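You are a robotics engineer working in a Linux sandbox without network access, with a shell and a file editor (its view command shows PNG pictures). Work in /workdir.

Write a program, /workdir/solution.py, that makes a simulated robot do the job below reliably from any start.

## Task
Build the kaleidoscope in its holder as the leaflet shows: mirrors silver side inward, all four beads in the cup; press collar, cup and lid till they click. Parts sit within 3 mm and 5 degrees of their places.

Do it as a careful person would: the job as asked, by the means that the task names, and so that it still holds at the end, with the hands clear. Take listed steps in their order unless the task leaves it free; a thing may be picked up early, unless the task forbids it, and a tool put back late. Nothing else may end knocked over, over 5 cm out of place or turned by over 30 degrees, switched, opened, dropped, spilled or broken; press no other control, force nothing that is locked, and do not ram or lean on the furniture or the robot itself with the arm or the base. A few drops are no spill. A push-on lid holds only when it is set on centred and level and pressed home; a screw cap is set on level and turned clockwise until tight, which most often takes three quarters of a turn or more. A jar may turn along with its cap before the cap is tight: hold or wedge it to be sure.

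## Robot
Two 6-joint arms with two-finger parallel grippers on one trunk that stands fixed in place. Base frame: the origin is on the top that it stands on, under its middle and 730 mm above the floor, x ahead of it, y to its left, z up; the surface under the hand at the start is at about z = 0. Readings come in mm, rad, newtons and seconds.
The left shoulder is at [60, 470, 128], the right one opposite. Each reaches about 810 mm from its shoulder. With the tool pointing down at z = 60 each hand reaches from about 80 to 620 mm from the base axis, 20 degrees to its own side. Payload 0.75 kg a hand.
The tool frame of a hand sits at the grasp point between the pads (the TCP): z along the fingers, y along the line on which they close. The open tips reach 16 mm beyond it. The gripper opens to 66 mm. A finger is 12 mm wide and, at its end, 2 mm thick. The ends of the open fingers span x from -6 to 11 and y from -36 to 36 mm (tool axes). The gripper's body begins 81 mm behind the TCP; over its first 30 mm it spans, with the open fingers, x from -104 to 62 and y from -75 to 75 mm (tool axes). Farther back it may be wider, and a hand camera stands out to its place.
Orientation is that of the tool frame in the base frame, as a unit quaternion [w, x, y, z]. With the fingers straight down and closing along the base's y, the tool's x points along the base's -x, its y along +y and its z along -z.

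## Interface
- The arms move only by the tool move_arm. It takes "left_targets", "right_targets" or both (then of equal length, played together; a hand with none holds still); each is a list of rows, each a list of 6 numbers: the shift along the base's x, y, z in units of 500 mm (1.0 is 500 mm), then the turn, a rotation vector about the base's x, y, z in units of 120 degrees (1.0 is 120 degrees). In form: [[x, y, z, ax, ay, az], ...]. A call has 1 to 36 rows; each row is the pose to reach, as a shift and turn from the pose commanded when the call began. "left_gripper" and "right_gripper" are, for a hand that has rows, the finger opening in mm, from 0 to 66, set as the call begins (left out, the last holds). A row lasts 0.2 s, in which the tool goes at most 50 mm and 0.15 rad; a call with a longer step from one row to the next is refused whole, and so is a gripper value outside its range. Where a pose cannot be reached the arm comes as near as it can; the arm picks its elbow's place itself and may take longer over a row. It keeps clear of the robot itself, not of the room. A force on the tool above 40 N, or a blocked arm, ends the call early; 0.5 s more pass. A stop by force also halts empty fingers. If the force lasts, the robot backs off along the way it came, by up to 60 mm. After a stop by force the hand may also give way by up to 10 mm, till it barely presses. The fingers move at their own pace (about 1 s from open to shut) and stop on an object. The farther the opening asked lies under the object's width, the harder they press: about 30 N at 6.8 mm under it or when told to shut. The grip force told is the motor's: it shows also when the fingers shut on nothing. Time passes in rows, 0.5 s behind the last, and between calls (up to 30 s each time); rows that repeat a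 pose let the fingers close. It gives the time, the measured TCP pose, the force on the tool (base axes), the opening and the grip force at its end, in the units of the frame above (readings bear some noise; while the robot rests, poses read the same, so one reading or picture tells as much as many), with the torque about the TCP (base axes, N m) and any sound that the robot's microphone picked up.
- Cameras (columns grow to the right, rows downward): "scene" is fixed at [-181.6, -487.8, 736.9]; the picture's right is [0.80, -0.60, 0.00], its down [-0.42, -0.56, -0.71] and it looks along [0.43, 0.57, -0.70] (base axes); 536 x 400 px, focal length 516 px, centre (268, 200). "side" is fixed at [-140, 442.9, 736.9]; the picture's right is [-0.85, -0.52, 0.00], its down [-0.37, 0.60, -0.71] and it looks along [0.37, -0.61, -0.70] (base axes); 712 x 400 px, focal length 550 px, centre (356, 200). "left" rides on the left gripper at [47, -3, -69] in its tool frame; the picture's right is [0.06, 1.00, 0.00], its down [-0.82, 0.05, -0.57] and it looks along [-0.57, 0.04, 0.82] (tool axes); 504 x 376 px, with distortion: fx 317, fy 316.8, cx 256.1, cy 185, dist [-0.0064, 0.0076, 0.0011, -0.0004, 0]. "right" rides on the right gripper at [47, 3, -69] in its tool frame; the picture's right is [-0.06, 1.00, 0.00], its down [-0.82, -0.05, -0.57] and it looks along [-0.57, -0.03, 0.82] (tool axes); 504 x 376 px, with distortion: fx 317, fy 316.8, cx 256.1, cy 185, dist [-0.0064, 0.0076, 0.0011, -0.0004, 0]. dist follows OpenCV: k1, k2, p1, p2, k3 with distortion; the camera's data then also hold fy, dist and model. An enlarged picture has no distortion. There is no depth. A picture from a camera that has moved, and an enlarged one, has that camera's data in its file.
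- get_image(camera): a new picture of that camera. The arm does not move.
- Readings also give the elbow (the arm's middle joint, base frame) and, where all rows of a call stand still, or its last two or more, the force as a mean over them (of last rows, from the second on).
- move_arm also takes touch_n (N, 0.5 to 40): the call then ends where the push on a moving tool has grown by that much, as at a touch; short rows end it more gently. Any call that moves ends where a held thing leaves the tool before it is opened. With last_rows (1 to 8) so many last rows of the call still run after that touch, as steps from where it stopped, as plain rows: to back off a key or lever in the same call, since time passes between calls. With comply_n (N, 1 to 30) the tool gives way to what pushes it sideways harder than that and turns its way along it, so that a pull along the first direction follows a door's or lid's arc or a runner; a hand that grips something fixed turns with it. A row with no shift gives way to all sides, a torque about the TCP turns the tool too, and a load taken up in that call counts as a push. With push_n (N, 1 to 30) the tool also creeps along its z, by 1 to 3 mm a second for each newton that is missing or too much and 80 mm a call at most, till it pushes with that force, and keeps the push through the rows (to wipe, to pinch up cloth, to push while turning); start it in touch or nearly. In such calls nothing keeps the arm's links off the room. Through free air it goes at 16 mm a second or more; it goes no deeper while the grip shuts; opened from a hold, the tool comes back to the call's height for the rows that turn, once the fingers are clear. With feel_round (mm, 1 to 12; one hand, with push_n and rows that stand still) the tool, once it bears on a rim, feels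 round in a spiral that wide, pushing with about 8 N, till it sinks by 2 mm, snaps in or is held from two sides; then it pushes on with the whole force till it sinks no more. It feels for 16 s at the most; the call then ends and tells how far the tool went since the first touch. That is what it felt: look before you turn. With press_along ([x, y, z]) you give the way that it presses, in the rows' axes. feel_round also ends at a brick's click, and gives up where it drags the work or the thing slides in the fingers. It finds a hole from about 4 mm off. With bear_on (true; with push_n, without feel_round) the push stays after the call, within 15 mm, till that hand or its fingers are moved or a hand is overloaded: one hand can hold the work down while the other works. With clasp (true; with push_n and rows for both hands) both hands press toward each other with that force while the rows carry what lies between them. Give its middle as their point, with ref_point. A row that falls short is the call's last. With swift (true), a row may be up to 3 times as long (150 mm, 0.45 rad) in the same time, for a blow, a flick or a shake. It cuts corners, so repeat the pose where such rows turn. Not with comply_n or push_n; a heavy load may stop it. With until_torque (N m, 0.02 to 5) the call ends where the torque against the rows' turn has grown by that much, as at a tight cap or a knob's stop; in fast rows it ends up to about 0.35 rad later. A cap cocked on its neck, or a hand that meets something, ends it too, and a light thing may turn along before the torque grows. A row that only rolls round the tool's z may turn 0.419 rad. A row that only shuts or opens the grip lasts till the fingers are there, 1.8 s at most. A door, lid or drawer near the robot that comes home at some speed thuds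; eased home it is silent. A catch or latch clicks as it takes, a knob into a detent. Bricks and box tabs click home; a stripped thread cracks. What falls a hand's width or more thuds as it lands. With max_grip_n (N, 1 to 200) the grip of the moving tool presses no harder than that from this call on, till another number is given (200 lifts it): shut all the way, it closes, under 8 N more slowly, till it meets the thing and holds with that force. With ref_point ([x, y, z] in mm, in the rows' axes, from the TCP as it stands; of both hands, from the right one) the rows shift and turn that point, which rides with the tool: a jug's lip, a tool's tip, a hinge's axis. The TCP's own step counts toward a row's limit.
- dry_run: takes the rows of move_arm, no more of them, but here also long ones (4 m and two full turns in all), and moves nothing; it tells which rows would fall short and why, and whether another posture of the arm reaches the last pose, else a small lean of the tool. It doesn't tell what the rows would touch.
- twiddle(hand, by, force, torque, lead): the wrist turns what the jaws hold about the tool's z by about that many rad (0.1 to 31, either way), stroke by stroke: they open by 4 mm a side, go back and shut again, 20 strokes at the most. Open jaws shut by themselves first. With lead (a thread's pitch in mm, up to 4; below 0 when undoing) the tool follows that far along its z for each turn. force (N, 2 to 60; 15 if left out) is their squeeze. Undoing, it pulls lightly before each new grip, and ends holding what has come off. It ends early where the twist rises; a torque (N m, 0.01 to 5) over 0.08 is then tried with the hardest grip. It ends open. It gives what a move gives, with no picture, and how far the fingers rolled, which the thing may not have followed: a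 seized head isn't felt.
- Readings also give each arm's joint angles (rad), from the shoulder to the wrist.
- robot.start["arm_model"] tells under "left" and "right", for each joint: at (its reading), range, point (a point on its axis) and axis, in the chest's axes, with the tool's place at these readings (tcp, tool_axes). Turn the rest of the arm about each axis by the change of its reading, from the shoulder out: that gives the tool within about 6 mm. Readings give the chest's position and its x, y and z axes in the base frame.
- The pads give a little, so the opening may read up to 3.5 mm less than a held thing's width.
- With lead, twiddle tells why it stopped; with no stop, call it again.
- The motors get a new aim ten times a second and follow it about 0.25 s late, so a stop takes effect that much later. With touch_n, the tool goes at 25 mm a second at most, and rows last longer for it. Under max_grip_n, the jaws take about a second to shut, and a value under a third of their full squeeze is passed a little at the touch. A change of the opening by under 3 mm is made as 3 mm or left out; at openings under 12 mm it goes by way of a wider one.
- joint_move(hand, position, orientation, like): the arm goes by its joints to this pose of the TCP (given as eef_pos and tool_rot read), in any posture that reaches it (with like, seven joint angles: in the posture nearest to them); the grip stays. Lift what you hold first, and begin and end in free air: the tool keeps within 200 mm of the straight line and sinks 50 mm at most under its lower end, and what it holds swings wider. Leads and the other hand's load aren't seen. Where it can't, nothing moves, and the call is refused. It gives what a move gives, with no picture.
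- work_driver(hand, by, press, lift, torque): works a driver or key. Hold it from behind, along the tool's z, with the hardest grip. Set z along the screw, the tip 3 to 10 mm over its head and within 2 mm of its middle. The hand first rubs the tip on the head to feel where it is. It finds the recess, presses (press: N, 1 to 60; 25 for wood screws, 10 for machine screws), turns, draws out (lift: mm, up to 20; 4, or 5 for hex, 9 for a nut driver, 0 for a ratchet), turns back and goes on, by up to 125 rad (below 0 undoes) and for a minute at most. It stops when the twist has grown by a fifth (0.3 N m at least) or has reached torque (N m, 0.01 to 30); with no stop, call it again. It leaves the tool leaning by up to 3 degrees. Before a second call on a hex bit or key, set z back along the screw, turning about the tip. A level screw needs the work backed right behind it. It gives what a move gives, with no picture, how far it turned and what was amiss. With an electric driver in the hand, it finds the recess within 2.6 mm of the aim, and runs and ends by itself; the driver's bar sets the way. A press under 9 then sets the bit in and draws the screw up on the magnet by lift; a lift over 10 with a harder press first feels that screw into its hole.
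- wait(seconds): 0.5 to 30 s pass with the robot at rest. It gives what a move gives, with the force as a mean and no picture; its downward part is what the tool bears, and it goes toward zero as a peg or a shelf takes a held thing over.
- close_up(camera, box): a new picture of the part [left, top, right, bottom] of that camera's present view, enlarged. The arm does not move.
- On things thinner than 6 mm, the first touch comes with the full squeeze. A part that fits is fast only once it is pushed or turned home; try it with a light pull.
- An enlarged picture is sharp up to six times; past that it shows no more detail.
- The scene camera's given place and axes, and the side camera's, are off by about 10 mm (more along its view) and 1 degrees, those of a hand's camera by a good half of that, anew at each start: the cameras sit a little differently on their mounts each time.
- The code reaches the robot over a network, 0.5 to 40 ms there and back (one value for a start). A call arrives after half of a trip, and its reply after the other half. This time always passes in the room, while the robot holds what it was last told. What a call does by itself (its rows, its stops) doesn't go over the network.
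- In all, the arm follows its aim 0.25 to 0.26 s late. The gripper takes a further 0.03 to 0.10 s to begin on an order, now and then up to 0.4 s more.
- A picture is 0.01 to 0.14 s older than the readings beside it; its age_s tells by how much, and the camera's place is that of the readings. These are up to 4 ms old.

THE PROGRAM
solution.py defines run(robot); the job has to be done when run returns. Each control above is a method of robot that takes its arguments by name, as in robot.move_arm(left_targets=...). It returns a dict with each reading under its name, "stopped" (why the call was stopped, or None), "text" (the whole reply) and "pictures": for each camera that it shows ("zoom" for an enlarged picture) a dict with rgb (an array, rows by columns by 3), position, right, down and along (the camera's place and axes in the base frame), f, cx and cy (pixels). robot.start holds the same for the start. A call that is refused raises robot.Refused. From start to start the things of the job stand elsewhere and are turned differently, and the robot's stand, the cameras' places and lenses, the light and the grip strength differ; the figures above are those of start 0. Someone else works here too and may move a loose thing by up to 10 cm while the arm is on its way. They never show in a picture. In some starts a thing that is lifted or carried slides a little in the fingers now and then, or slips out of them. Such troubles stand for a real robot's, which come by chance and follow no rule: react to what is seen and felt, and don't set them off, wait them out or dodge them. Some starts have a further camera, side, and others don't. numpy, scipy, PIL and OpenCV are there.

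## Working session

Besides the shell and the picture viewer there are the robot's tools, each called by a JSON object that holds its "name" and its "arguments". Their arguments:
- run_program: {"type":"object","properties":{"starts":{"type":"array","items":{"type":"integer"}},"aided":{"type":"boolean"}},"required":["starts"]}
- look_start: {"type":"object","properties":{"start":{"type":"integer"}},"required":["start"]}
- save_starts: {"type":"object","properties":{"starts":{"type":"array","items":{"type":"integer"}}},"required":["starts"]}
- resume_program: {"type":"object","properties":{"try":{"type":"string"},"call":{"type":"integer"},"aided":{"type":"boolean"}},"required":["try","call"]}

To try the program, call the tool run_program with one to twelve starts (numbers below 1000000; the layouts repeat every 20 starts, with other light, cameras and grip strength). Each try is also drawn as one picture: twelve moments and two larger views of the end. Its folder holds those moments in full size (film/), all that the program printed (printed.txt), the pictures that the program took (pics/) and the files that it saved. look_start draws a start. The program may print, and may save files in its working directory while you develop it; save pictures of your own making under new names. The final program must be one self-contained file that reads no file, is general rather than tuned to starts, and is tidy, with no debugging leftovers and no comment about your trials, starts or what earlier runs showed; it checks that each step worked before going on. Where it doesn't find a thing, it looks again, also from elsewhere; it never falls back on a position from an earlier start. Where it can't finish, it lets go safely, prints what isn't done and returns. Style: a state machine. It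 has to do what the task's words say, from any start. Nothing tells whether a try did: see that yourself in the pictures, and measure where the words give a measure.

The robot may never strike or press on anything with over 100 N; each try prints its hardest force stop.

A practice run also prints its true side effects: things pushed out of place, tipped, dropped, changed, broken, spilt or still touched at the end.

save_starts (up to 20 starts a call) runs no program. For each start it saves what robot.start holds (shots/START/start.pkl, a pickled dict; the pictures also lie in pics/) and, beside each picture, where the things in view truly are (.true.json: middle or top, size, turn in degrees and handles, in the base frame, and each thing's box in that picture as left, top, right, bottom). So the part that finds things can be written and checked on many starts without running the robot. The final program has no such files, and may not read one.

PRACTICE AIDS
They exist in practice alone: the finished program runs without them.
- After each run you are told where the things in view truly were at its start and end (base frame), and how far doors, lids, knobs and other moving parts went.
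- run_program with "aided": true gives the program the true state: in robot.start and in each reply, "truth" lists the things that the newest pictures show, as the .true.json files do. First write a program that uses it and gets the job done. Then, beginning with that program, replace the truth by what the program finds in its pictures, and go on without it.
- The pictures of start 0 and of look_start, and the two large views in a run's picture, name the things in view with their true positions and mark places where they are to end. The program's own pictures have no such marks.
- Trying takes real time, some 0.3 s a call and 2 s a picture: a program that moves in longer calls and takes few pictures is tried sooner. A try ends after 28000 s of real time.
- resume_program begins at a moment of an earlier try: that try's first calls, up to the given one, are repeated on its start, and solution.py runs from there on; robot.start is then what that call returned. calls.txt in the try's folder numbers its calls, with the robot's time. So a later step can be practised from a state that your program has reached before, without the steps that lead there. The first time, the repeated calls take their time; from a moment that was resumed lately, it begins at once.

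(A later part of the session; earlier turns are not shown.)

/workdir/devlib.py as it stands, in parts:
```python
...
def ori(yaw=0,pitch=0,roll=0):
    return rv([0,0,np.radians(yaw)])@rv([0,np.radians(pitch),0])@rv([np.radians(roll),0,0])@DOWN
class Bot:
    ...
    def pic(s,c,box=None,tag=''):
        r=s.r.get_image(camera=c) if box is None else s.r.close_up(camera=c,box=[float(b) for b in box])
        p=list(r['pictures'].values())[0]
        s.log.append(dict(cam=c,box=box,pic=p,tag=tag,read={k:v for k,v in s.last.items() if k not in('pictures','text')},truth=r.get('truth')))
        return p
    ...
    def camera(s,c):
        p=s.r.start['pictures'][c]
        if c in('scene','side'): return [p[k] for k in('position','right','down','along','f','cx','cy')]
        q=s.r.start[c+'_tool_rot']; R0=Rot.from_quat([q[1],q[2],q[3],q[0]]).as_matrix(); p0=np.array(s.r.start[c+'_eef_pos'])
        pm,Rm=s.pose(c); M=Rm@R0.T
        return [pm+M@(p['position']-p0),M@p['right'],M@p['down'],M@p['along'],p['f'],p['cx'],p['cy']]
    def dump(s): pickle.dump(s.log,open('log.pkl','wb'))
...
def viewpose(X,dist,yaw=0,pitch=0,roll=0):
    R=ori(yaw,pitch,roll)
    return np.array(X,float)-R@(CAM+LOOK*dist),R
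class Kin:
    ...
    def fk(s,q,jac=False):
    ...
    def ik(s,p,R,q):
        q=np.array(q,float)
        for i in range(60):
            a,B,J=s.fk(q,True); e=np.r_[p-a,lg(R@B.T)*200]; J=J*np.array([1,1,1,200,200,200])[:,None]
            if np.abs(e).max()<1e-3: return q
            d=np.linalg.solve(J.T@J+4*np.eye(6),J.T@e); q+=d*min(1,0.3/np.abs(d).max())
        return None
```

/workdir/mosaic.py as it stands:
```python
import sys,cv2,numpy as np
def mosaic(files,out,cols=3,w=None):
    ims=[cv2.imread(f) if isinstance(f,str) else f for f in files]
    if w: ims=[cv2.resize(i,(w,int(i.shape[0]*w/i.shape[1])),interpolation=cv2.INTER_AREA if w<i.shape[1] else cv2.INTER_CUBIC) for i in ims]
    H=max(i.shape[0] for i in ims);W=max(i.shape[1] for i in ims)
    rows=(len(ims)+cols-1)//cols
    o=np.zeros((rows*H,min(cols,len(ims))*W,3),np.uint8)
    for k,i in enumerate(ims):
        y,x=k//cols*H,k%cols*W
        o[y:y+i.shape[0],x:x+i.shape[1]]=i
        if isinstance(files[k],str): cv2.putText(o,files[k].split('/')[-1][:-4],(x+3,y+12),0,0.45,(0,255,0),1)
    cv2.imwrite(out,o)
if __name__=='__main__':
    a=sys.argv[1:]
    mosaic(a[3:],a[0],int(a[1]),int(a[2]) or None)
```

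View /workdir/pics/a.png

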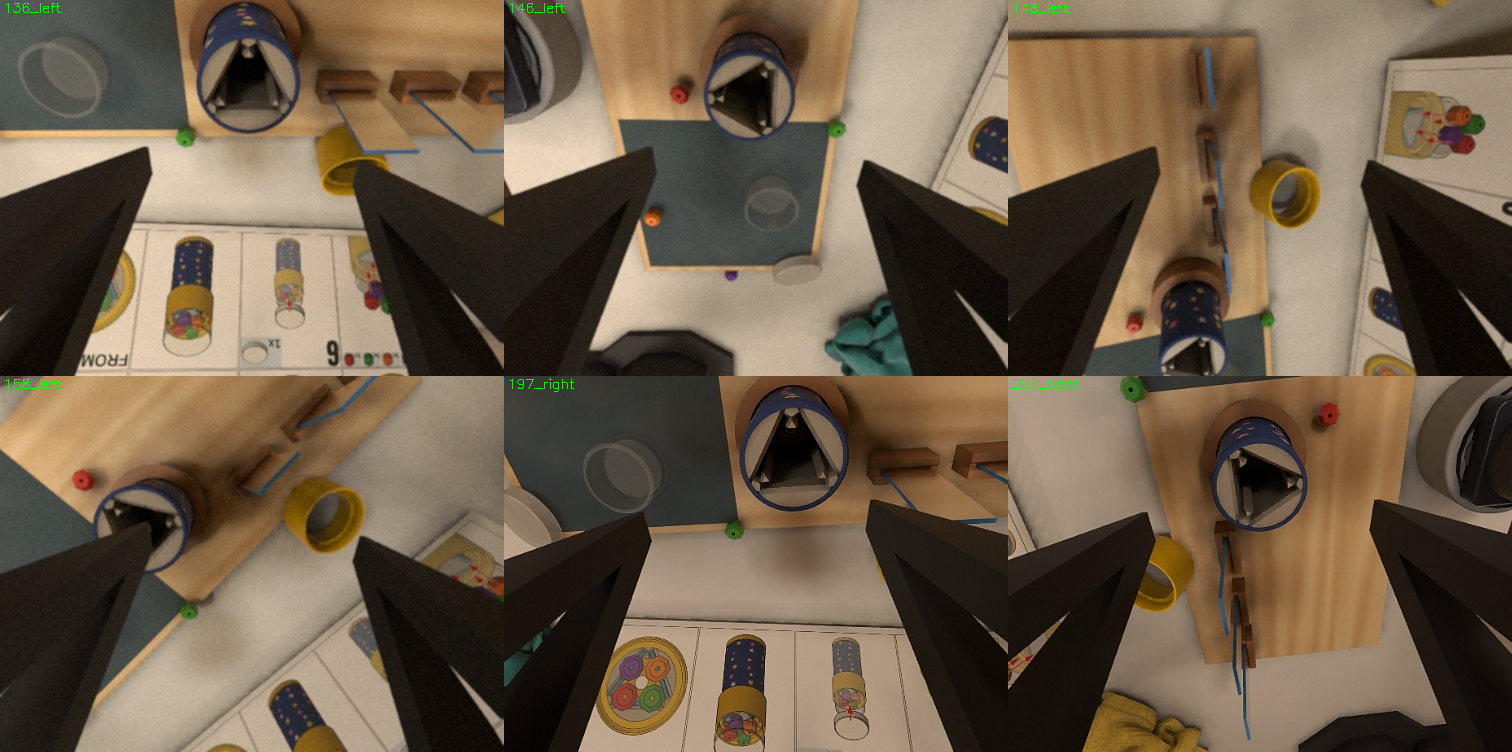

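```bash
mkdir -p /workdir/src && cd /workdir && cat > src/a_geometry.py <<'E'
"""Builds the bead kaleidoscope: mirrors, collar, cup, beads, lid.

The arms' readings are off by degrees, so every picture of a hand camera is fitted to a model of
the kit. Those fits train a model of each arm's true pose, and all fine moves are aimed with it.
Lengths are in mm, angles in rad, and a pose is a 4 x 4 matrix.
"""
from collections import namedtuple

import cv2
import numpy as np
from scipy.optimize import least_squares
from scipy.spatial.transform import Rotation

X, Y, Z = np.eye(3)
DEG = np.pi / 180


# ---------------------------------------------------------------- geometry

def unit(v):
    v = np.asarray(v, float)
    return v / np.maximum(np.linalg.norm(v, axis=-1, keepdims=True), 1e-12)


def rot(vector):
    return cv2.Rodrigues(np.array(vector, float))[0]


def rotvec(matrix):
    return Rotation.from_matrix(matrix).as_rotvec()


def pose(position=(0, 0, 0), rotation=np.eye(3)):
    out = np.eye(4)
    out[:3, :3], out[:3, 3] = rotation, position
    return out


def inv(a):
    return pose(-a[:3, :3].T @ a[:3, 3], a[:3, :3].T)


def carry(a, points):
    return np.asarray(points, float) @ a[:3, :3].T + a[:3, 3]


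def shifted(a, shift):
    return pose(a[:3, 3] + shift, a[:3, :3])


def nudged(a, step):
    """The pose after a shift and a turn about its own origin, both in the outer axes."""
    return pose(a[:3, 3] + step[:3], rot(step[3:6]) @ a[:3, :3])


def gap(a, b):
    """The step that nudges b to a."""
    return np.r_[a[:3, 3] - b[:3, 3], rotvec(a[:3, :3] @ b[:3, :3].T)]


def swing(a, b):
    """The least rotation that takes direction a to direction b."""
    axis = np.cross(unit(a), unit(b))
    return rot(unit(axis) * np.arctan2(np.linalg.norm(axis), unit(a) @ unit(b)))


def angle_between(a, b):
    return float(np.arccos(np.clip(unit(a) @ unit(b), -1, 1)))


def heading(angle):
    angle = np.asarray(angle, float)
    return np.stack([np.cos(angle), np.sin(angle), 0 * angle], -1)


def weights(shift, turn):
    """Information matrix of a pose known to that many mm and rad (one number or three each)."""
    return np.diag(1 / np.r_[np.broadcast_to(shift, 3), np.broadcast_to(turn, 3)] ** 2.0)
E
cat > src/b_edges.py <<'E'


# ---------------------------------------------------------------- fitting edge models to pictures

# Samples of a model's edges: place, direction, a vector across the edge, and the least change of
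# log colour that is expected across it (a direction in RGB, zero for any change).
Edges = namedtuple("Edges", "point along across colour tag")
Fit = namedtuple("Fit", "pose info found share error")

BLUER = np.array([-1.0, 0.0, 1.0])
BRIGHTER = np.ones(3) / 3
ANY = np.zeros(3)


def join(parts):
    return Edges(*(np.concatenate(column) for column in zip(*parts)))


def pick(edges, keep):
    return Edges(*(column[keep] for column in edges))


def make_edges(point, along, across, colour, tag):
    spread = [np.broadcast_to(np.asarray(v, float), point.shape) for v in (along, across, colour)]
    return Edges(point, *spread, np.full(len(point), tag))


def line(a, b, across, colour=ANY, step=4.0, tag=0):
    a, b = np.asarray(a, float), np.asarray(b, float)
    count = max(2, int(np.linalg.norm(b - a) / step))
    share = (np.arange(count)[:, None] + 0.5) / count
    return make_edges(a + share * (b - a), unit(b - a), across, colour, tag)


def ring(radius, z, colour=ANY, count=72, tag=0):
    out = heading((np.arange(count) + 0.5) * 2 * np.pi / count)
    return make_edges(radius * out + z * Z, np.cross(Z, out), out, colour, tag)


def faces_eye(edges, eye):
    return np.sum((eye - edges.point) * edges.across, 1) > 0


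def cylinder_outline(radius, low, high, eye, colour=ANY, count=72, step=3.0, tag=0):
    """The outline of an upright cylinder seen from above: far top rim, near foot and flanks."""
    top, foot = ring(radius, high, colour, count, tag), ring(radius, low, colour, count, tag + 1)
    parts = [pick(top, ~faces_eye(top, eye)), pick(foot, faces_eye(foot, eye))]
    distance = np.hypot(eye[0], eye[1])
    if distance > 1.15 * radius:
        for side in (-1, 1):
            out = heading(np.arctan2(eye[1], eye[0]) + side * np.arccos(radius / distance))
            parts.append(line(radius * out + low * Z, radius * out + high * Z, out, colour, step, tag + 2))
    return join(parts)


def behind_cylinder(points, eye, centre, radius, low, high):
    """Which points an upright cylinder hides from the eye."""
    ray = eye - points
    rise = np.where(np.abs(ray[:, 2]) < 1e-6, 1e-6, ray[:, 2])
    ends = np.sort([(low - points[:, 2]) / rise, (high - points[:, 2]) / rise], 0).clip(0, 1)
    start = points[:, :2] - np.asarray(centre)[:2]
    nearest = -np.sum(start * ray[:, :2], 1) / np.maximum(np.sum(ray[:, :2] ** 2, 1), 1e-9)
    passing = start + nearest.clip(*ends)[:, None] * ray[:, :2]
    return (ends[1] > ends[0]) & (np.linalg.norm(passing, axis=1) < radius)


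def behind_box(points, eye, low, high):
    ray = eye - points
    ray = np.where(np.abs(ray) < 1e-6, 1e-6, ray)
    ends = np.sort([(np.asarray(low) - points) / ray, (np.asarray(high) - points) / ray], 0)
    return np.maximum(ends[0].max(1), 0) < np.minimum(ends[1].min(1), 1)


class View:
    """A picture without distortion, and the pose of its camera (x right, y down, z along)."""

    def __init__(self, picture):
        rgb = picture["rgb"]
        self.f, self.cx, self.cy = picture["f"], picture["cx"], picture["cy"]
        if picture.get("dist") is not None:
            lens = np.array([[self.f, 0, self.cx], [0, picture["fy"], self.cy], [0, 0, 1]])
            ideal = np.array([[self.f, 0, self.cx], [0, self.f, self.cy], [0, 0, 1]])
            maps = cv2.initUndistortRectifyMap(lens, np.array(picture["dist"]), None, ideal,
                                               rgb.shape[1::-1], cv2.CV_32FC1)
            rgb = cv2.remap(rgb, *maps, cv2.INTER_LINEAR, borderMode=cv2.BORDER_REPLICATE)
        self.rgb = rgb.astype(np.float32)
        self.height, self.width = rgb.shape[:2]
        axes = np.array([picture[k] for k in ("right", "down", "along")]).T
        self.pose = pose(picture["position"], Rotation.from_matrix(axes).as_matrix())
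        self.free = np.ones(rgb.shape[:2], np.uint8)

    def pixels(self, local):
        """Pixels of points given in the camera's axes; a pixel's middle has whole numbers."""
        depth = np.maximum(local[..., 2:], 1.0)
        return self.f * local[..., :2] / depth + (self.cx - 0.5, self.cy - 0.5)

    def project(self, points):
        return self.pixels(carry(inv(self.pose), points))

    def rays(self, pixels):
        flat = (np.asarray(pixels, float) - (self.cx - 0.5, self.cy - 0.5)) / self.f
        return unit(np.concatenate([flat, np.ones_like(flat[..., :1])], -1)) @ self.pose[:3, :3].T

    def on_level(self, pixels, z):
        rays = self.rays(pixels)
        return self.pose[:3, 3] + rays * (z - self.pose[2, 3]) / np.minimum(rays[..., 2:], -1e-3)

    def sees(self, pixels, margin=3):
        u, v = pixels[..., 0], pixels[..., 1]
        inside = (u > margin) & (u < self.width - 1 - margin) & (v > margin) & (v < self.height - 1 - margin)
        rows, columns = v.clip(0, self.height - 1).astype(int), u.clip(0, self.width - 1).astype(int)
        return inside & (self.free[rows, columns] > 0)


def sample(image, pixels):
    flat = np.asarray(pixels, np.float32).reshape(-1, pixels.shape[-2], 2)
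    out = cv2.remap(image, flat, None, cv2.INTER_LINEAR, borderMode=cv2.BORDER_REPLICATE)
    return out.reshape(pixels.shape[:-1] + image.shape[2:])


def log_colour(rgb):
    return np.log(np.maximum(rgb, 0) + 12)


def edges_in_view(model, place, view):
    """The model's edge samples that the view shows, with their pixels and normals there."""
    local = inv(view.pose) @ place
    edges = model(inv(local)[:3, 3])
    points = carry(local, edges.point)
    pixels = view.pixels(points)
    along = view.pixels(carry(local, edges.point + 0.1 * edges.along)) - pixels
    across = view.pixels(carry(local, edges.point + 0.1 * edges.across)) - pixels
    normals = unit(along)[:, ::-1] * (1, -1)
    normals *= np.where(np.sum(normals * across, 1) < 0, -1, 1)[:, None]
    keep = (points[:, 2] > 15) & view.sees(pixels) & (np.linalg.norm(along, axis=1) * points[:, 2] > 0.015 * view.f)
    return pick(edges, keep), pixels[keep], normals[keep]


def edge_candidates(view, edges, pixels, normals, reach, contrast, most=4):
    """Offsets along each normal, in pixels, of the steps in the picture that may be that edge."""
    reach = int(np.ceil(reach)) + 4
    offsets = np.arange(-reach, reach + 1.0)
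    beside = np.arange(-3, 4.0)[:, None, None, None] * (normals[:, ::-1] * (1, -1))[:, None]
    spots = pixels[:, None] + offsets[:, None] * normals[:, None]
    profile = sample(view.rgb, spots + beside).mean(0)
    slope = np.zeros_like(profile)
    slope[:, 2:-2] = (2 * (profile[:, 3:-1] - profile[:, 1:-3]) + profile[:, 4:] - profile[:, :-4]) / 3
    size = np.linalg.norm(slope, axis=2) / np.sqrt(3)
    change = log_colour(profile[:, 6:] + profile[:, 5:-1]) - log_colour(profile[:, :-6] + profile[:, 1:-5])
    fitting = np.where(edges.colour.any(1)[:, None], np.sum(change * edges.colour[:, None], 2), 1.0)
    middle, before, after = size[:, 3:-3], size[:, 2:-4], size[:, 4:-2]
    peak = (middle > before) & (middle >= after) & (middle > contrast) & (fitting > 0.012 * contrast)
    peak &= view.sees(spots[:, 3:-3])
    strength = np.where(peak, np.sqrt(middle) * np.minimum(fitting, 0.3), 0)
    where = offsets[3:-3] + 0.5 * (before - after) / np.minimum(before - 2 * middle + after, -1e-6)
    best = np.argsort(-strength, 1)[:, :most]
    strength = np.take_along_axis(strength, best, 1)
    return np.take_along_axis(where, best, 1), strength / np.maximum(strength[:, :1], 1e-9)


def edge_rows(view, place, points, normals):
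    """Each sample's pixel position along its normal, and its slope with a nudge of the pose."""
    arms = points @ place[:3, :3].T
    local = carry(inv(view.pose), arms + place[:3, 3])
    pull = np.c_[normals, -np.sum(normals * local[:, :2], 1) / local[:, 2]] * view.f / local[:, 2:]
    pull = pull @ view.pose[:3, :3].T
    return np.sum(view.pixels(local) * normals, 1), np.c_[pull, np.cross(arms, pull)]


def fit_pose(model, views, guess, prior, reaches=(8, 3), contrast=6.0, anchor=None):
    """The pose at which a model's edges lie best on those of the views.

    model gives the edges seen from an eye in its own axes; prior is the information on anchor.
    """
    place, anchor = guess, guess if anchor is None else anchor
    info, misses = prior, np.zeros(0)
    for reach in reaches:
        seen = []
        for view in views:
            edges, pixels, normals = edges_in_view(model, place, view)
            if len(pixels):
                offsets, strength = edge_candidates(view, edges, pixels, normals, reach, contrast)
                seen.append((view, edges.point, normals, offsets + np.sum(pixels * normals, 1)[:, None], strength))
        if not seen:
            return Fit(place, prior, 0, 0.0, np.inf)
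        for blur in np.geomspace(reach / 2, max(0.6, reach / 5), 5):
            info, pull, misses = prior.copy(), prior @ gap(anchor, place), []
            for view, points, normals, targets, strength in seen:
                at, rows = edge_rows(view, place, points, normals)
                off = targets - at[:, None]
                belief = strength * np.exp(-0.5 * (off / blur) ** 2)
                belief /= belief.sum(1, keepdims=True) + 0.03
                scale = 1 / max(blur, 1.0) ** 2
                info += scale * rows.T @ (rows * belief.sum(1)[:, None])
                pull += scale * rows.T @ np.sum(belief * off, 1)
                misses.append(np.where(strength > 0, np.abs(off), np.inf).min(1))
            place = nudged(place, np.linalg.solve(info, pull))
    misses = np.concatenate(misses)
    close = misses[misses < 1.2]
    error = float(np.sqrt(np.mean(close ** 2))) if len(close) else np.inf
    return Fit(place, info - prior, len(close), len(close) / len(misses), error)


def slope_maps(view, blur):
    """The slopes of log colour to the right and downward."""
    smooth = log_colour(cv2.GaussianBlur(view.rgb, (0, 0), blur))
    return [cv2.Sobel(smooth, cv2.CV_32F, *order, scale=blur * 2.5 / 8) for order in ((1, 0), (0, 1))]


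def aim_candidates(model, place, view, span, twist, count=3):
    """Turns of the camera, up to span across its view and twist about it, that match the model best."""
    edges, pixels, normals = edges_in_view(model, place, view)
    if len(pixels) < 20:
        return []
    keep = np.unique(np.linspace(0, len(pixels) - 1, 220).astype(int))
    edges, normals = pick(edges, keep), normals[keep]
    local = carry(inv(view.pose) @ place, edges.point)
    across = np.arange(-span, span + 1e-6, 3.0 / view.f)
    turns = np.stack(np.meshgrid(across, across, np.arange(-twist, twist + 1e-6, 1.25 * DEG)), -1).reshape(-1, 3)
    maps, scores = slope_maps(view, 2.5), []
    for some in np.array_split(turns, len(turns) // 2000 + 1):
        spots = view.pixels(np.einsum("tij,nj->tni", Rotation.from_rotvec(some).as_matrix(), local))
        change = sum(np.einsum("tnc,nc->tn", sample(m, spots), edges.colour * normals[:, [k]]) for k, m in enumerate(maps))
        scores.append(np.sum(change.clip(-0.1, 0.3) * view.sees(spots), 1))
    scores, out = np.concatenate(scores), []
    for _ in range(count):
        best = turns[np.argmax(scores)]
        out.append(view.pose @ pose(rotation=rot(-best)))
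        scores[np.linalg.norm((turns - best) * (1, 1, 0.4), axis=1) < 12 / view.f] = -np.inf
    return out
E
cat > src/c_kit0.py <<'E'
G=dict(bx0=-120,bx1=80,by0=-230,by1=230,bz=12,mx0=-112,mx1=72,my0=-222,my1=-38,mz=12.2,tr=25,tz=104,ti=22.3,tiz=104,hr=36,hz=38,hi=26,sx=10,sy=20,sz=32,tx=0,ty=0)
def kit(eye,g=G):
    parts=[]
    c=np.array([[g['bx0'],g['by0'],0],[g['bx1'],g['by0'],0],[g['bx1'],g['by1'],0],[g['bx0'],g['by1'],0]],float)
    m=np.array([[g['mx0'],g['my0'],g['mz']],[g['mx1'],g['my0'],g['mz']],[g['mx1'],g['my1'],g['mz']],[g['mx0'],g['my1'],g['mz']]],float)
    for k,out in enumerate([-Y,X,Y,-X]):
        z=0 if (eye-c[k])@out>0 else g['bz']
        n=[40,90,40,90][k]; a,b=c[k]+z*Z,c[(k+1)%4]+z*Z
        parts.append(line(a,b,out,BLUER,np.linalg.norm(b-a)/(n+.5),10+k+(4 if z==0 else 0)))
        a,b=m[k],m[(k+1)%4]
        parts.append(line(a,b,out,(BRIGHTER-BLUER)/3,np.linalg.norm(b-a)/40.5,20+k))
    e=join(parts)
    hid=behind_cylinder(e.point,eye,(0,0),28,0,107)|behind_cylinder(e.point,eye,(0,0),39,0,41)
    for y in (75,135,195): hid|=behind_box(e.point,eye,(27,y-17,0),(33,y+17,116))|behind_box(e.point,eye,(18,y-22,0),(42,y+22,36))
    parts=[pick(e,~hid)]
    t=cylinder_outline(g['tr'],g['hz']+4,g['tz'],eye,-BLUER,tag=30); parts.append(pick(t,t.tag!=31))
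    a=ring(g['ti'],g['tz'],BLUER,tag=33); b=ring(g['ti'],g['tiz'],BLUER,tag=34); f=faces_eye(a,eye)
    parts+=[pick(a,f),pick(b,~f)]
    h=cylinder_outline(g['hr'],g['bz'],g['hz'],eye,BRIGHTER,tag=40)
    parts.append(pick(h,~behind_cylinder(h.point,eye,(0,0),27,0,106)))
    return join(parts)
E
cat > dv.py <<'E'
import glob,pickle,sys,time,os
for f in sorted(glob.glob('/workdir/src/[ab]_*.py')): exec(compile(open(f).read(),f,'exec'))
np.set_printoptions(precision=2,suppress=True,linewidth=200)
from mosaic import mosaic
def draw(view,items,scale=2,text=''):
    im=cv2.resize(view.rgb.clip(0,255).astype(np.uint8)[:,:,::-1],None,fx=scale,fy=scale,interpolation=cv2.INTER_CUBIC)
    for model,place in items:
        e,px,n=edges_in_view(model,place,view)
        if len(px)==0: continue
        off,st=edge_candidates(view,e,px,n,3,3.0)
        miss=np.where(st>0,np.abs(off),9).min(1)
        for p,m in zip(px,miss):
            cv2.circle(im,tuple(np.round(((p+.5)*scale-.5)*16).astype(int)),12,(0,255,0) if m<1.2 else (0,0,255),-1,cv2.LINE_AA,4)
    cv2.putText(im,text,(3,28),0,0.5,(0,255,255),1)
    return im
E
cat > an3.py <<'E'
from dv import *
exec(open('src/c_kit0.py').read())
def locate(v,B,span=9*DEG):
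    best=None; p0=v.pose
    for c in aim_candidates(kit,B,v,span,5*DEG):
        v.pose=c
        f=fit_pose(kit,[v],B,weights(30,5*DEG),(14,7,3))
        if best is None or f.found>best[0].found: best=f,B@inv(f.pose)@c
    v.pose=p0
    return best
if __name__=='__main__':
  B=pose((183,-10,0)); out=[]
  for run in ['004_start0','004_start20']:
    log=pickle.load(open(f'runs/{run}/log.pkl','rb')); ims=[]
    for i,l in enumerate(log):
        v=View(l['pic']); 
        for poly in ([(0,130),(160,100),(170,180),(90,376),(0,376)],[(504,130),(350,100),(340,180),(420,376),(504,376)]): cv2.fillPoly(v.free,[np.array(poly)],0)
        t=time.time(); r=locate(v,B)
        if r is None: continue
        f,c=r; g=gap(c,v.pose)
        if i%4==0: print(run,i,l['cam'],f.found,round(f.share,2),round(f.error,2),g[:3],g[3:]/DEG,round(time.time()-t,1))
        v.read=v.pose; v.pose=c; out.append((run,l,v,f))
        if i in(0,4,5,9,24,28): ims.append(draw(v,[(kit,B)],1.3))
  mosaic(ims,'pics/a.png',3)
  pickle.dump([(r,l,v.pose,v.read,v.free,tuple(f)) for r,l,v,f in out],open('fits.pkl','wb'))
E
python3 an3.py
```

```text
004_start0 0 left 199 0.91 0.28 [-2.51  0.35 -4.69] [ 1.52 -3.54 -2.85] 0.4
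004_start0 4 left 342 0.84 0.44 [ 1.81  0.86 -0.17] [ 1.79 -2.66 -2.22] 0.3
004_start0 8 left 269 0.86 0.34 [-0.11  1.52 -3.1 ] [ 1.51 -3.04 -2.77] 0.4
004_start0 12 left 211 0.87 0.33 [-2.7  -1.65 -4.91] [ 1.83 -3.75 -2.54] 0.4
004_start0 16 left 249 0.95 0.31 [-1.27 -4.64 -1.71] [ 1.95 -3.43 -1.85] 0.4
004_start0 20 left 104 0.88 0.51 [ 9.67 -6.95 -1.23] [ 2.87 -2.06 -2.44] 0.2
004_start0 24 right 183 0.77 0.41 [11.74 -5.62 -8.  ] [-3.22  1.69 -4.48] 0.4
004_start0 28 right 267 0.91 0.3 [ 7.53 -0.14 -7.24] [-2.06  2.34 -2.09] 0.3
004_start0 32 right 260 0.89 0.42 [12.99 -2.91 -6.27] [-2.4   2.4  -2.24] 0.3
004_start0 36 right 216 0.87 0.4 [ 12.12 -12.75  -7.76] [-2.27  2.67 -2.28] 0.4
004_start0 40 right 221 0.8 0.34 [  5.16 -15.77  -9.02] [-1.79  2.92 -2.26] 0.3
004_start0 44 right 142 0.85 0.3 [ -0.5  -15.05  -8.39] [-0.79  3.9  -2.41] 0.2
004_start20 0 left 195 0.88 0.29 [-9.98  0.5  -2.94] [ 1.8  -3.43 -2.43] 0.4
004_start20 4 left 355 0.85 0.47 [1.94 7.58 2.22] [ 1.82 -3.11 -1.6 ] 0.4
004_start20 8 left 266 0.8 0.47 [-5.11  9.27 -2.63] [ 0.7  -3.45 -2.59] 0.3
004_start20 12 left 228 0.89 0.31 [-9.46 -5.38 -3.93] [ 1.85 -3.46 -1.92] 0.3
004_start20 16 left 256 0.94 0.27 [ -1.69 -12.48  -1.9 ] [ 1.88 -3.09 -1.3 ] 0.3
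004_start20 20 left 77 0.71 0.58 [-3.6  22.57 -0.44] [-3.15 -4.63 -3.18] 0.2
004_start20 24 right 221 0.88 0.33 [ 6.79 -4.56  2.94] [-2.17  2.53 -2.19] 0.3
004_start20 28 right 293 0.84 0.24 [ 5.48 -8.13  3.53] [-2.19  2.49 -1.76] 0.3
004_start20 32 right 273 0.9 0.41 [ 5.44 -6.2   4.11] [-2.18  2.56 -1.88] 0.3
004_start20 36 right 276 0.87 0.39 [ 8.45 -4.71  1.95] [-2.11  2.66 -1.88] 0.3
004_start20 40 right 259 0.84 0.3 [10.86 -7.16 -0.56] [-1.84  2.79 -1.92] 0.4
004_start20 44 right 150 0.88 0.37 [ 8.02 -7.22 -0.63] [-1.26  3.24 -1.8 ] 0.3
```

View /workdir/pics/a.png

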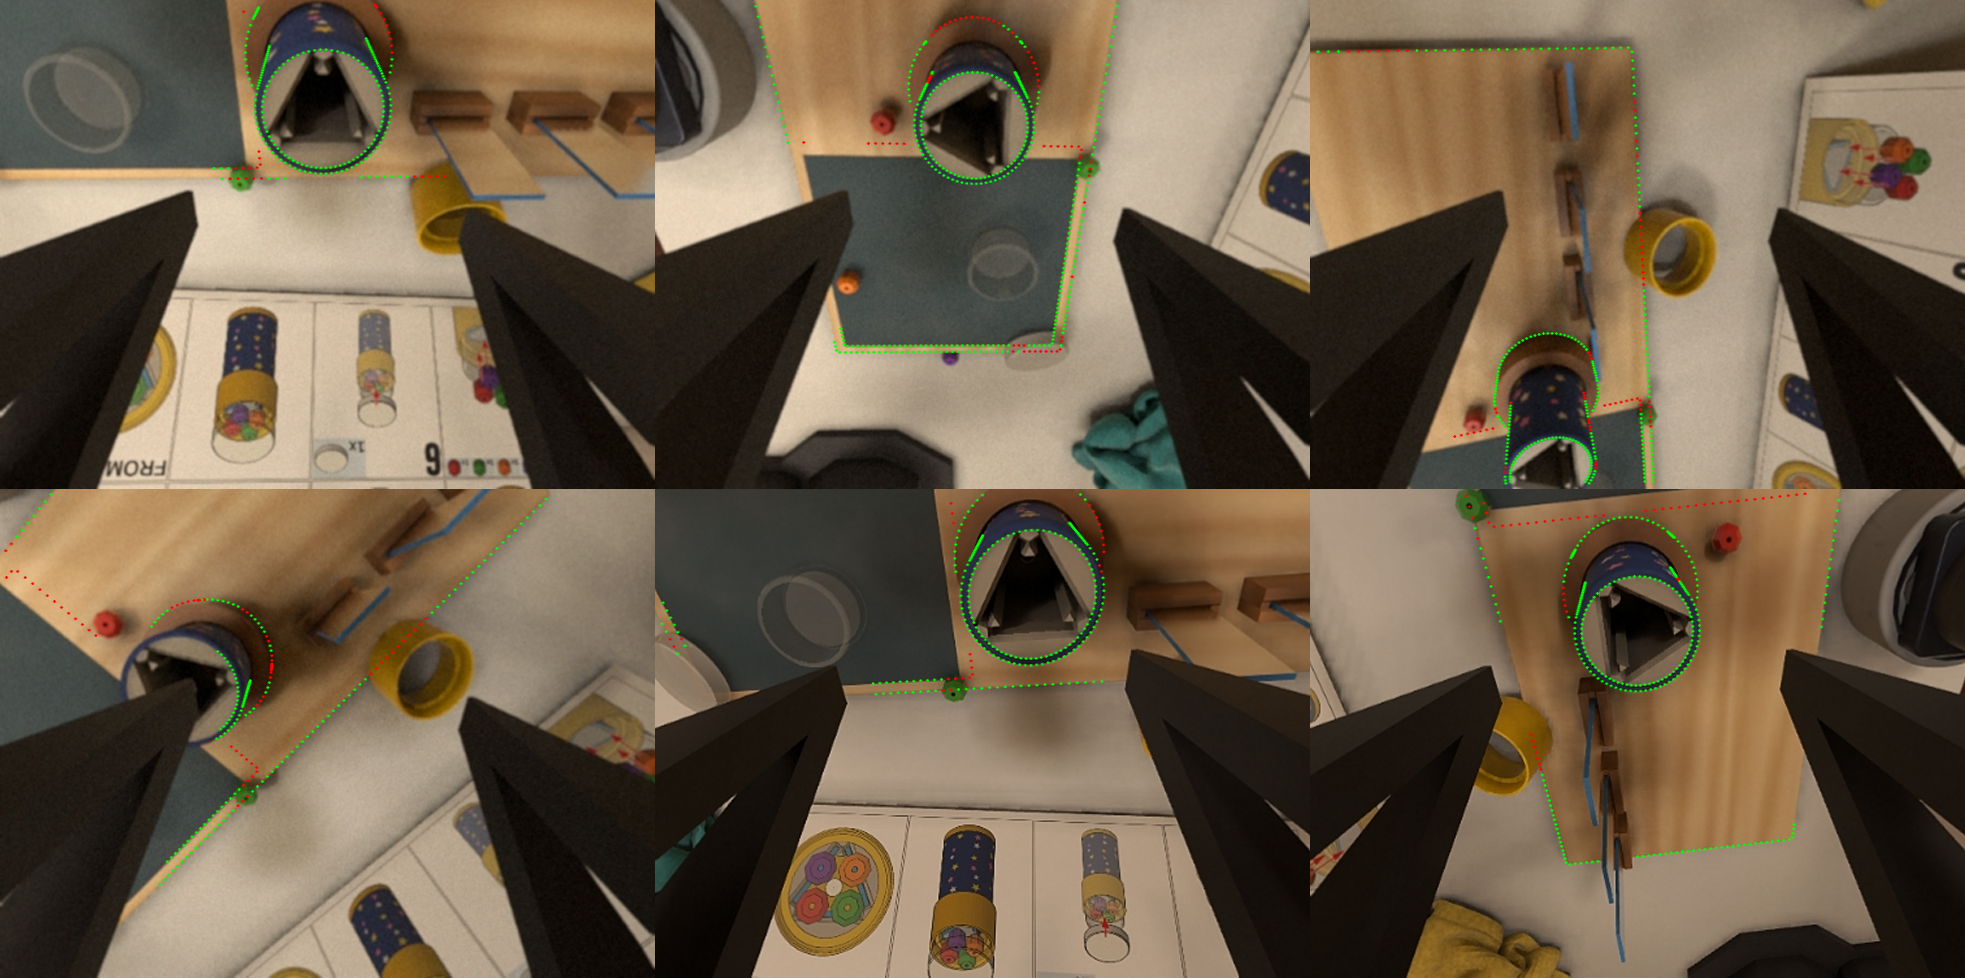

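```bash
cd /workdir && cat >> dv.py <<'E'
def bundle(builder,G,names,groups,iters=(5,3,2,2),prior=None,contrast=6.0,extra=False,verbose=True):
    """groups: list of [views, place]; builder(eye,g). Refines G[names] and each place."""
    prior=weights(30,5*DEG) if prior is None else prior
    for reach in iters:
        n=len(names)+(3 if extra else 0); H=np.eye(n)*0.05; b=np.zeros(n); tags={}; fits=[]
        for gr in groups:
            f=fit_pose(lambda eye:builder(eye,G),gr[0],gr[1],prior,(reach,2),contrast); gr[1]=f.pose; fits.append(f)
            RR=[];DD=[];OO=[];WW=[]
            for v in gr[0]:
                e,px,nm=edges_in_view(lambda eye:builder(eye,G),gr[1],v)
                if len(px)==0: continue
                off,st=edge_candidates(v,e,px,nm,reach,contrast)
                k=np.argmax(st*np.exp(-.5*(off/(reach/1.5))**2),1); o=off[np.arange(len(k)),k]; ok=st[np.arange(len(k)),k]>0
                at,rows=edge_rows(v,gr[1],e.point,nm); D=np.zeros((len(at),n))
                for j,name in enumerate(names):
                    g=dict(G); g[name]+=1e-5
                    e2,px2,_=edges_in_view(lambda eye:builder(eye,g),gr[1],v)
                    if len(px2)==len(px): D[:,j]=np.sum((px2-px)*nm,1)/1e-5
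                if extra: D[:,-3]=np.sum((px-(v.cx,v.cy))*nm,1)/100; D[:,-2:]=nm
                D[np.abs(D).max(1)>1e3]=0
                w=ok/(1+(o/(reach/3))**2)**2
                RR.append(rows);DD.append(D);OO.append(o);WW.append(w)
                for t,a,c in zip(e.tag,o,ok): tags.setdefault(t,[]).append(a if c else np.nan)
            if not RR: continue
            rows,D,o,w=map(np.concatenate,(RR,DD,OO,WW))
            A=np.linalg.inv(rows.T@(rows*w[:,None])+prior); C=D.T@(rows*w[:,None])
            H+=D.T@(D*w[:,None])-C@A@C.T; b+=D.T@(w*o)-C@A@(rows.T@(w*o))
        d=np.linalg.solve(H,b)
        for j,name in enumerate(names): G[name]+=d[j]
    if verbose:
        sd=0.4*np.sqrt(np.diag(np.linalg.inv(H)))
        print(' '.join(f'{k}={G[k]:.2f}({s:.2f})' for k,s in zip(names,sd)), d[len(names):])
        print(' '.join(f'{t}:n{len(a)},{np.mean(np.abs(a)<1.2):.2f},{np.nanmedian(a):+.2f},{np.nanmedian(np.abs(a)):.2f}|' for t,a in sorted(tags.items())))
    return fits
E
cat > an4.py <<'E'
from dv import *
exec(open('src/c_kit0.py').read())
G['my1']=-46;G['hr']=35
B=pose((183,-10,0)); F=pickle.load(open('fits.pkl','rb')); groups=[]
for r,l,c,rd,free,f in F:
    v=View(l['pic']); v.pose=c; v.free=free; groups.append([[v],B.copy()])
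names='mx0 mx1 my0 my1 mz tr tz ti tiz hr hz tx ty'.split()[:-2]
fits=bundle(kit,G,names,groups,(6,4,3,2,2,2))
fits=bundle(kit,G,names+['bx0','bx1','by1'],groups,(2,),extra=True)
pickle.dump([(r,l,B@inv(f.pose)@c,rd,free,tuple(f)) for (r,l,c,rd,free,_),f in zip(F,fits)],open('fits2.pkl','wb'))
E
python3 an4.py
```

```text
mx0=-112.37(0.04) mx1=72.71(0.02) my0=-222.82(0.04) my1=-46.44(0.02) mz=12.15(0.05) tr=25.15(0.01) tz=103.89(0.06) ti=22.55(0.01) tiz=103.84(0.07) hr=36.26(0.02) hz=38.03(0.11) []
10:n1011,0.72,+0.11,0.22| 11:n3707,0.77,-0.04,0.32| 12:n984,0.96,+0.03,0.16| 13:n1024,0.97,-0.04,0.13| 14:n32,1.00,+0.00,0.04| 15:n23,0.70,+0.05,0.15| 20:n1068,0.82,+0.01,0.07| 21:n1541,0.91,+0.01,0.13| 22:n1036,0.92,-0.01,0.13| 23:n529,0.98,+0.01,0.10| 30:n1629,0.94,-0.04,0.15| 32:n1529,0.87,+0.08,0.21| 33:n1053,0.99,-0.03,0.12| 34:n1587,0.95,+0.02,0.12| 40:n860,0.79,-0.03,0.18| 41:n969,0.78,-0.01,0.23| 42:n456,0.84,+0.09,0.21|
mx0=-112.24(0.05) mx1=72.43(0.03) my0=-222.79(0.04) my1=-46.44(0.02) mz=12.10(0.05) tr=25.14(0.01) tz=103.58(0.08) ti=22.56(0.02) tiz=103.52(0.08) hr=36.24(0.02) hz=37.73(0.12) bx0=-119.80(0.04) bx1=79.64(0.03) by1=229.59(0.11) [0.36 0.05 0.43]
10:n1011,0.72,+0.11,0.22| 11:n3707,0.77,-0.04,0.32| 12:n983,0.96,+0.03,0.16| 13:n1023,0.97,-0.04,0.13| 14:n32,1.00,+0.00,0.04| 15:n23,0.70,+0.04,0.15| 20:n1068,0.82,+0.01,0.08| 21:n1541,0.91,+0.01,0.13| 22:n1036,0.92,-0.01,0.13| 23:n529,0.98,+0.01,0.10| 30:n1630,0.93,-0.04,0.15| 32:n1529,0.87,+0.08,0.21| 33:n1053,0.99,-0.03,0.12| 34:n1587,0.95,+0.02,0.12| 40:n860,0.79,-0.03,0.18| 41:n969,0.78,-0.00,0.24| 42:n456,0.84,+0.09,0.21|
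```

```bash
cd /workdir && cat > an5.py <<'E'
from dv import *
from devlib import Kin
F=pickle.load(open('fits2.pkl','rb'))
for run in ['004_start0','004_start20']:
  st,mv=pickle.load(open(f'runs/{run}/moves.pkl','rb'))
  for h in('left','right'):
    K=Kin(st,h); v0=View(st['pictures'][h]); M0=inv(pose(*K.fk(K.at)))@v0.pose
    D=[]
    for r,l,c,rd,free,f in F:
        if r!=run or l['cam']!=h or f[2]<170: continue
        T=rd@inv(M0); q=K.ik(T[:3,3],T[:3,:3],np.array(l['read'][h+'_joint angles'])[K.k])
        i=[k for k,m in enumerate(mv) if m[3]['clock']==l['read']['clock']][0]
        dq=np.array(mv[i][3][h+'_joint angles'])[K.k]-np.array(mv[i-1][3][h+'_joint angles'])[K.k]
        J=K.fk(q,True)[2]
        B=pose((183,-10,0))
        cov=np.linalg.inv(f[1]+weights(30,.1))*0.4**2
        cov+=np.diag([.1,.1,.1,.0005,.0005,.0005])**2
        D.append((q,c,np.linalg.cholesky(np.linalg.inv(cov)).T,J,dq))
    def model(x,q,J,dq,use):
        lever=J[2]/300
        d=x[:6]+use[0]*x[12:18]*lever+use[1]*x[18:24]*np.sign(dq)+use[2]*x[24:30]*np.tanh(lever*20)+use[3]*(x[30:36]*(q-K.at))
        T=pose(*K.fk(q+d*DEG))@nudged(M0,np.r_[x[6:9],x[9:12]*DEG])
        return nudged(np.eye(4),np.r_[x[36:39],x[39:42]*DEG]*use[4])@T
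    for use in [(0,0,0,0,0),(1,0,0,0,0),(1,1,0,0,0),(1,0,1,0,0),(1,0,0,1,0),(1,0,0,0,1),(1,1,1,1,1)]:
        def res(x,raw=False):
            o=[]
            for q,c,L,J,dq in D:
                m=model(x,q,J,dq,use); g=gap(c@inv(m)@B,B)
                o.append(np.r_[(c@inv(M0))[:3,3]-(m@inv(M0))[:3,3],gap(c,m)[3:]/DEG] if raw else L@g)
            return np.array(o) if raw else np.r_[np.ravel(o),x/np.r_[[5]*6,5,5,5,.6,.6,.6,[2]*24,3,3,3,1,1,1]]
        s=least_squares(res,np.zeros(42),loss='soft_l1',f_scale=2); r=res(s.x,True); x=s.x
        print(run,h,len(D),use,'cost %.0f'%s.cost,'rms',np.sqrt((r**2).mean(0)))
        if sum(use) in(5,) or use==(1,0,0,0,0): print('    off',x[:6],'mount',x[6:12],'grav',x[12:18]); 
        if sum(use)==5: print('    dir',x[18:24],'gs',x[24:30],'scale',x[30:36],'base',x[36:])
E
python3 an5.py
```

```text
004_start0 left 11 (0, 0, 0, 0, 0) cost 291 rms [0.43 1.43 0.66 0.7  0.08 0.19]
004_start0 left 11 (1, 0, 0, 0, 0) cost 227 rms [0.33 1.57 0.55 0.68 0.1  0.18]
    off [ 0.98  1.49 -1.24 -3.73  0.79 -1.83] mount [ 2.86 -0.72 -3.36  0.42 -0.17  0.03] grav [-0.    0.39 -0.65  0.62  0.05  0.  ]
004_start0 left 11 (1, 1, 0, 0, 0) cost 207 rms [0.27 1.56 0.59 0.67 0.1  0.19]
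004_start0 left 11 (1, 0, 1, 0, 0) cost 214 rms [0.34 1.65 0.55 0.64 0.1  0.18]
004_start0 left 11 (1, 0, 0, 1, 0) cost 194 rms [0.23 1.19 0.55 0.62 0.1  0.18]
004_start0 left 11 (1, 0, 0, 0, 1) cost 187 rms [0.26 1.55 0.6  0.7  0.06 0.18]
004_start0 left 11 (1, 1, 1, 1, 1) cost 134 rms [0.16 1.21 0.5  0.53 0.07 0.19]
    off [ 0.38 -1.35  0.48 -3.69  1.53 -2.14] mount [ 2.78 -0.27  2.46  0.45 -0.14  0.03] grav [-0.   -0.64  1.11 -1.44 -3.72  0.01]
    dir [-0.05 -0.04 -0.03 -0.    0.   -0.  ] gs [ 0.    0.21 -0.08  0.2   0.2   0.13] scale [ 1.92 -0.08  0.36  0.38  0.04  0.03] base [-0.55 -3.8  -5.01  0.51  0.05  0.11]
004_start0 right 10 (0, 0, 0, 0, 0) cost 182 rms [0.99 0.67 0.46 0.24 0.1  0.11]
004_start0 right 10 (1, 0, 0, 0, 0) cost 179 rms [0.95 0.71 0.42 0.25 0.09 0.11]
    off [-1.53  0.33 -0.35  1.87  2.4   0.72] mount [-7.57 -3.38  6.58  0.3   0.2   0.04] grav [-0.    0.12 -0.36  0.07  0.45  0.01]
004_start0 right 10 (1, 1, 0, 0, 0) cost 148 rms [0.77 0.8  0.38 0.28 0.1  0.06]
004_start0 right 10 (1, 0, 1, 0, 0) cost 178 rms [0.93 0.73 0.43 0.26 0.09 0.11]
004_start0 right 10 (1, 0, 0, 1, 0) cost 123 rms [0.42 0.8  0.4  0.29 0.1  0.12]
004_start0 right 10 (1, 0, 0, 0, 1) cost 95 rms [0.35 0.53 0.23 0.12 0.06 0.08]
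004_start0 right 10 (1, 1, 1, 1, 1) cost 39 rms [0.2  0.33 0.19 0.11 0.06 0.04]
    off [-1.88 -1.39  1.12  2.11  2.63  2.09] mount [-7.49 -3.06 10.84  0.3   0.15  0.06] grav [-0.   -0.23  0.26 -0.97  0.48 -0.  ]
    dir [ 0.08 -0.01 -0.02  0.05  0.02  0.08] gs [-0.    0.22 -0.18  0.16  0.04 -0.  ] scale [ 0.36  0.68  0.26 -0.63 -0.04  0.05] base [ 1.46  0.05 -0.27  0.11 -0.06  1.54]
004_start20 left 10 (0, 0, 0, 0, 0) cost 156 rms [0.3  0.72 0.65 0.12 0.08 0.09]
004_start20 left 10 (1, 0, 0, 0, 0) cost 89 rms [0.31 0.7  0.37 0.15 0.09 0.09]
    off [ 0.98  1.59 -1.32 -3.72  0.57 -1.21] mount [10.39 -0.23 -6.19 -0.01 -0.04  0.02] grav [-0.    0.41 -0.8   0.98  1.47 -0.01]
004_start20 left 10 (1, 1, 0, 0, 0) cost 67 rms [0.28 0.68 0.29 0.16 0.08 0.07]
004_start20 left 10 (1, 0, 1, 0, 0) cost 84 rms [0.28 0.65 0.4  0.17 0.09 0.09]
004_start20 left 10 (1, 0, 0, 1, 0) cost 74 rms [0.24 0.47 0.34 0.14 0.08 0.08]
004_start20 left 10 (1, 0, 0, 0, 1) cost 59 rms [0.25 0.31 0.26 0.08 0.06 0.09]
004_start20 left 10 (1, 1, 1, 1, 1) cost 33 rms [0.15 0.14 0.18 0.07 0.05 0.06]
    off [ 0.74 -1.7   1.09 -3.83  0.84 -1.18] mount [10.27 -0.01 -4.18  0.05 -0.04  0.01] grav [ 0.   -0.86  0.96  0.32  0.11 -0.  ]
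    dir [ 0.01 -0.04 -0.02  0.02 -0.06 -0.05] gs [-0.    0.27 -0.17  0.    0.09 -0.04] scale [ 0.4  -0.51 -0.09 -0.08 -0.43  0.02] base [-0.39 -4.65 -5.91  0.26  0.17 -0.12]
004_start20 right 13 (0, 0, 0, 0, 0) cost 286 rms [0.96 0.93 0.61 0.28 0.18 0.14]
004_start20 right 13 (1, 0, 0, 0, 0) cost 282 rms [0.93 0.97 0.54 0.29 0.18 0.14]
    off [-1.64  0.35 -0.52  1.77  2.55  0.37] mount [ 0.93  0.61 -2.56  0.15  0.19 -0.  ] grav [-0.    0.12 -0.4   0.09  0.41  0.01]
004_start20 right 13 (1, 1, 0, 0, 0) cost 235 rms [0.95 0.91 0.51 0.29 0.18 0.1 ]
004_start20 right 13 (1, 0, 1, 0, 0) cost 278 rms [0.94 0.94 0.56 0.3  0.17 0.14]
004_start20 right 13 (1, 0, 0, 1, 0) cost 213 rms [0.6  0.97 0.55 0.3  0.18 0.18]
004_start20 right 13 (1, 0, 0, 0, 1) cost 124 rms [0.64 0.97 0.35 0.3  0.16 0.12]
004_start20 right 13 (1, 1, 1, 1, 1) cost 76 rms [0.63 0.81 0.32 0.27 0.17 0.1 ]
    off [-2.06 -0.9   0.63  2.03  2.67  1.46] mount [1.2  1.13 2.45 0.13 0.14 0.01] grav [-0.    0.04 -0.26 -1.31 -1.59  0.  ]
    dir [0.03 0.03 0.01 0.03 0.02 0.1 ] gs [-0.    0.14 -0.1   0.06  0.09  0.09] scale [0.75 0.9  0.34 0.2  0.47 0.02] base [ 1.27  0.36  1.77  0.05 -0.07  1.32]
```

```bash
cd /workdir && cat devlib.py > solution.py; cat >> solution.py <<'E'
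def run(robot):
    b=Bot(robot); rng=np.random.default_rng(0); moves=[]
    def jm(h,p,R):
        t=Rot.from_matrix(R).as_quat()
        b.last=robot.joint_move(hand=h,position=[float(x) for x in p],orientation=[t[3],*t[:3]]); b.cmd[h]=(np.array(p,float),R)
        print('jm',b.last['text'][-300:])
    jm('right',[300,-400,300],ori())
    K=Kin(robot.start,'left')
    jm('left',[183,-10,190],ori(-60))
    q=K.ik(*b.cmd['left'],np.array(b.last['left_joint angles'])[K.k]); q0=q.copy()
    def go(q,j,hold):
        p,R=K.fk(q); r=b.go('left',p,R,hold=hold); moves.append((j,q.copy(),{k:v for k,v in r.items() if k not in('pictures','text')}))
    for j,d in ((0,1),(1,3),(2,2),(3,1.5),(4,1.5)):
        for s in [1]*11+[-1]*14+[3,3,3,3,3,-3,-3,-3,-3,-3,-3,12,-12,12,-12,12,-12]:
            q[j]+=s*d*1e-3; go(q,j,2)
    b.go('left',[200,330,200],ori(0)); b.go('right',[200,-330,200],ori(0))
    for w in (66,50,35,20,8):
        for h in('left','right'):
            b.go(h,*b.cmd[h],grip=w,hold=5); b.pic(h,tag='finger')
    b.go('left',[240,60,200],ori(0),grip=20)
    p,R=viewpose([240,60,235],230,90,-15); b.go('right',p,R,grip=66); b.pic('right'); b.at('right',[240,60,215],90)
    b.go('left',[240,60,200],ori(-90),grip=20); b.pic('right'); b.at('right',[240,60,215],90)
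    b.dump(); pickle.dump((robot.start,moves),open('moves.pkl','wb'))
E
```

```text
(no output)
```

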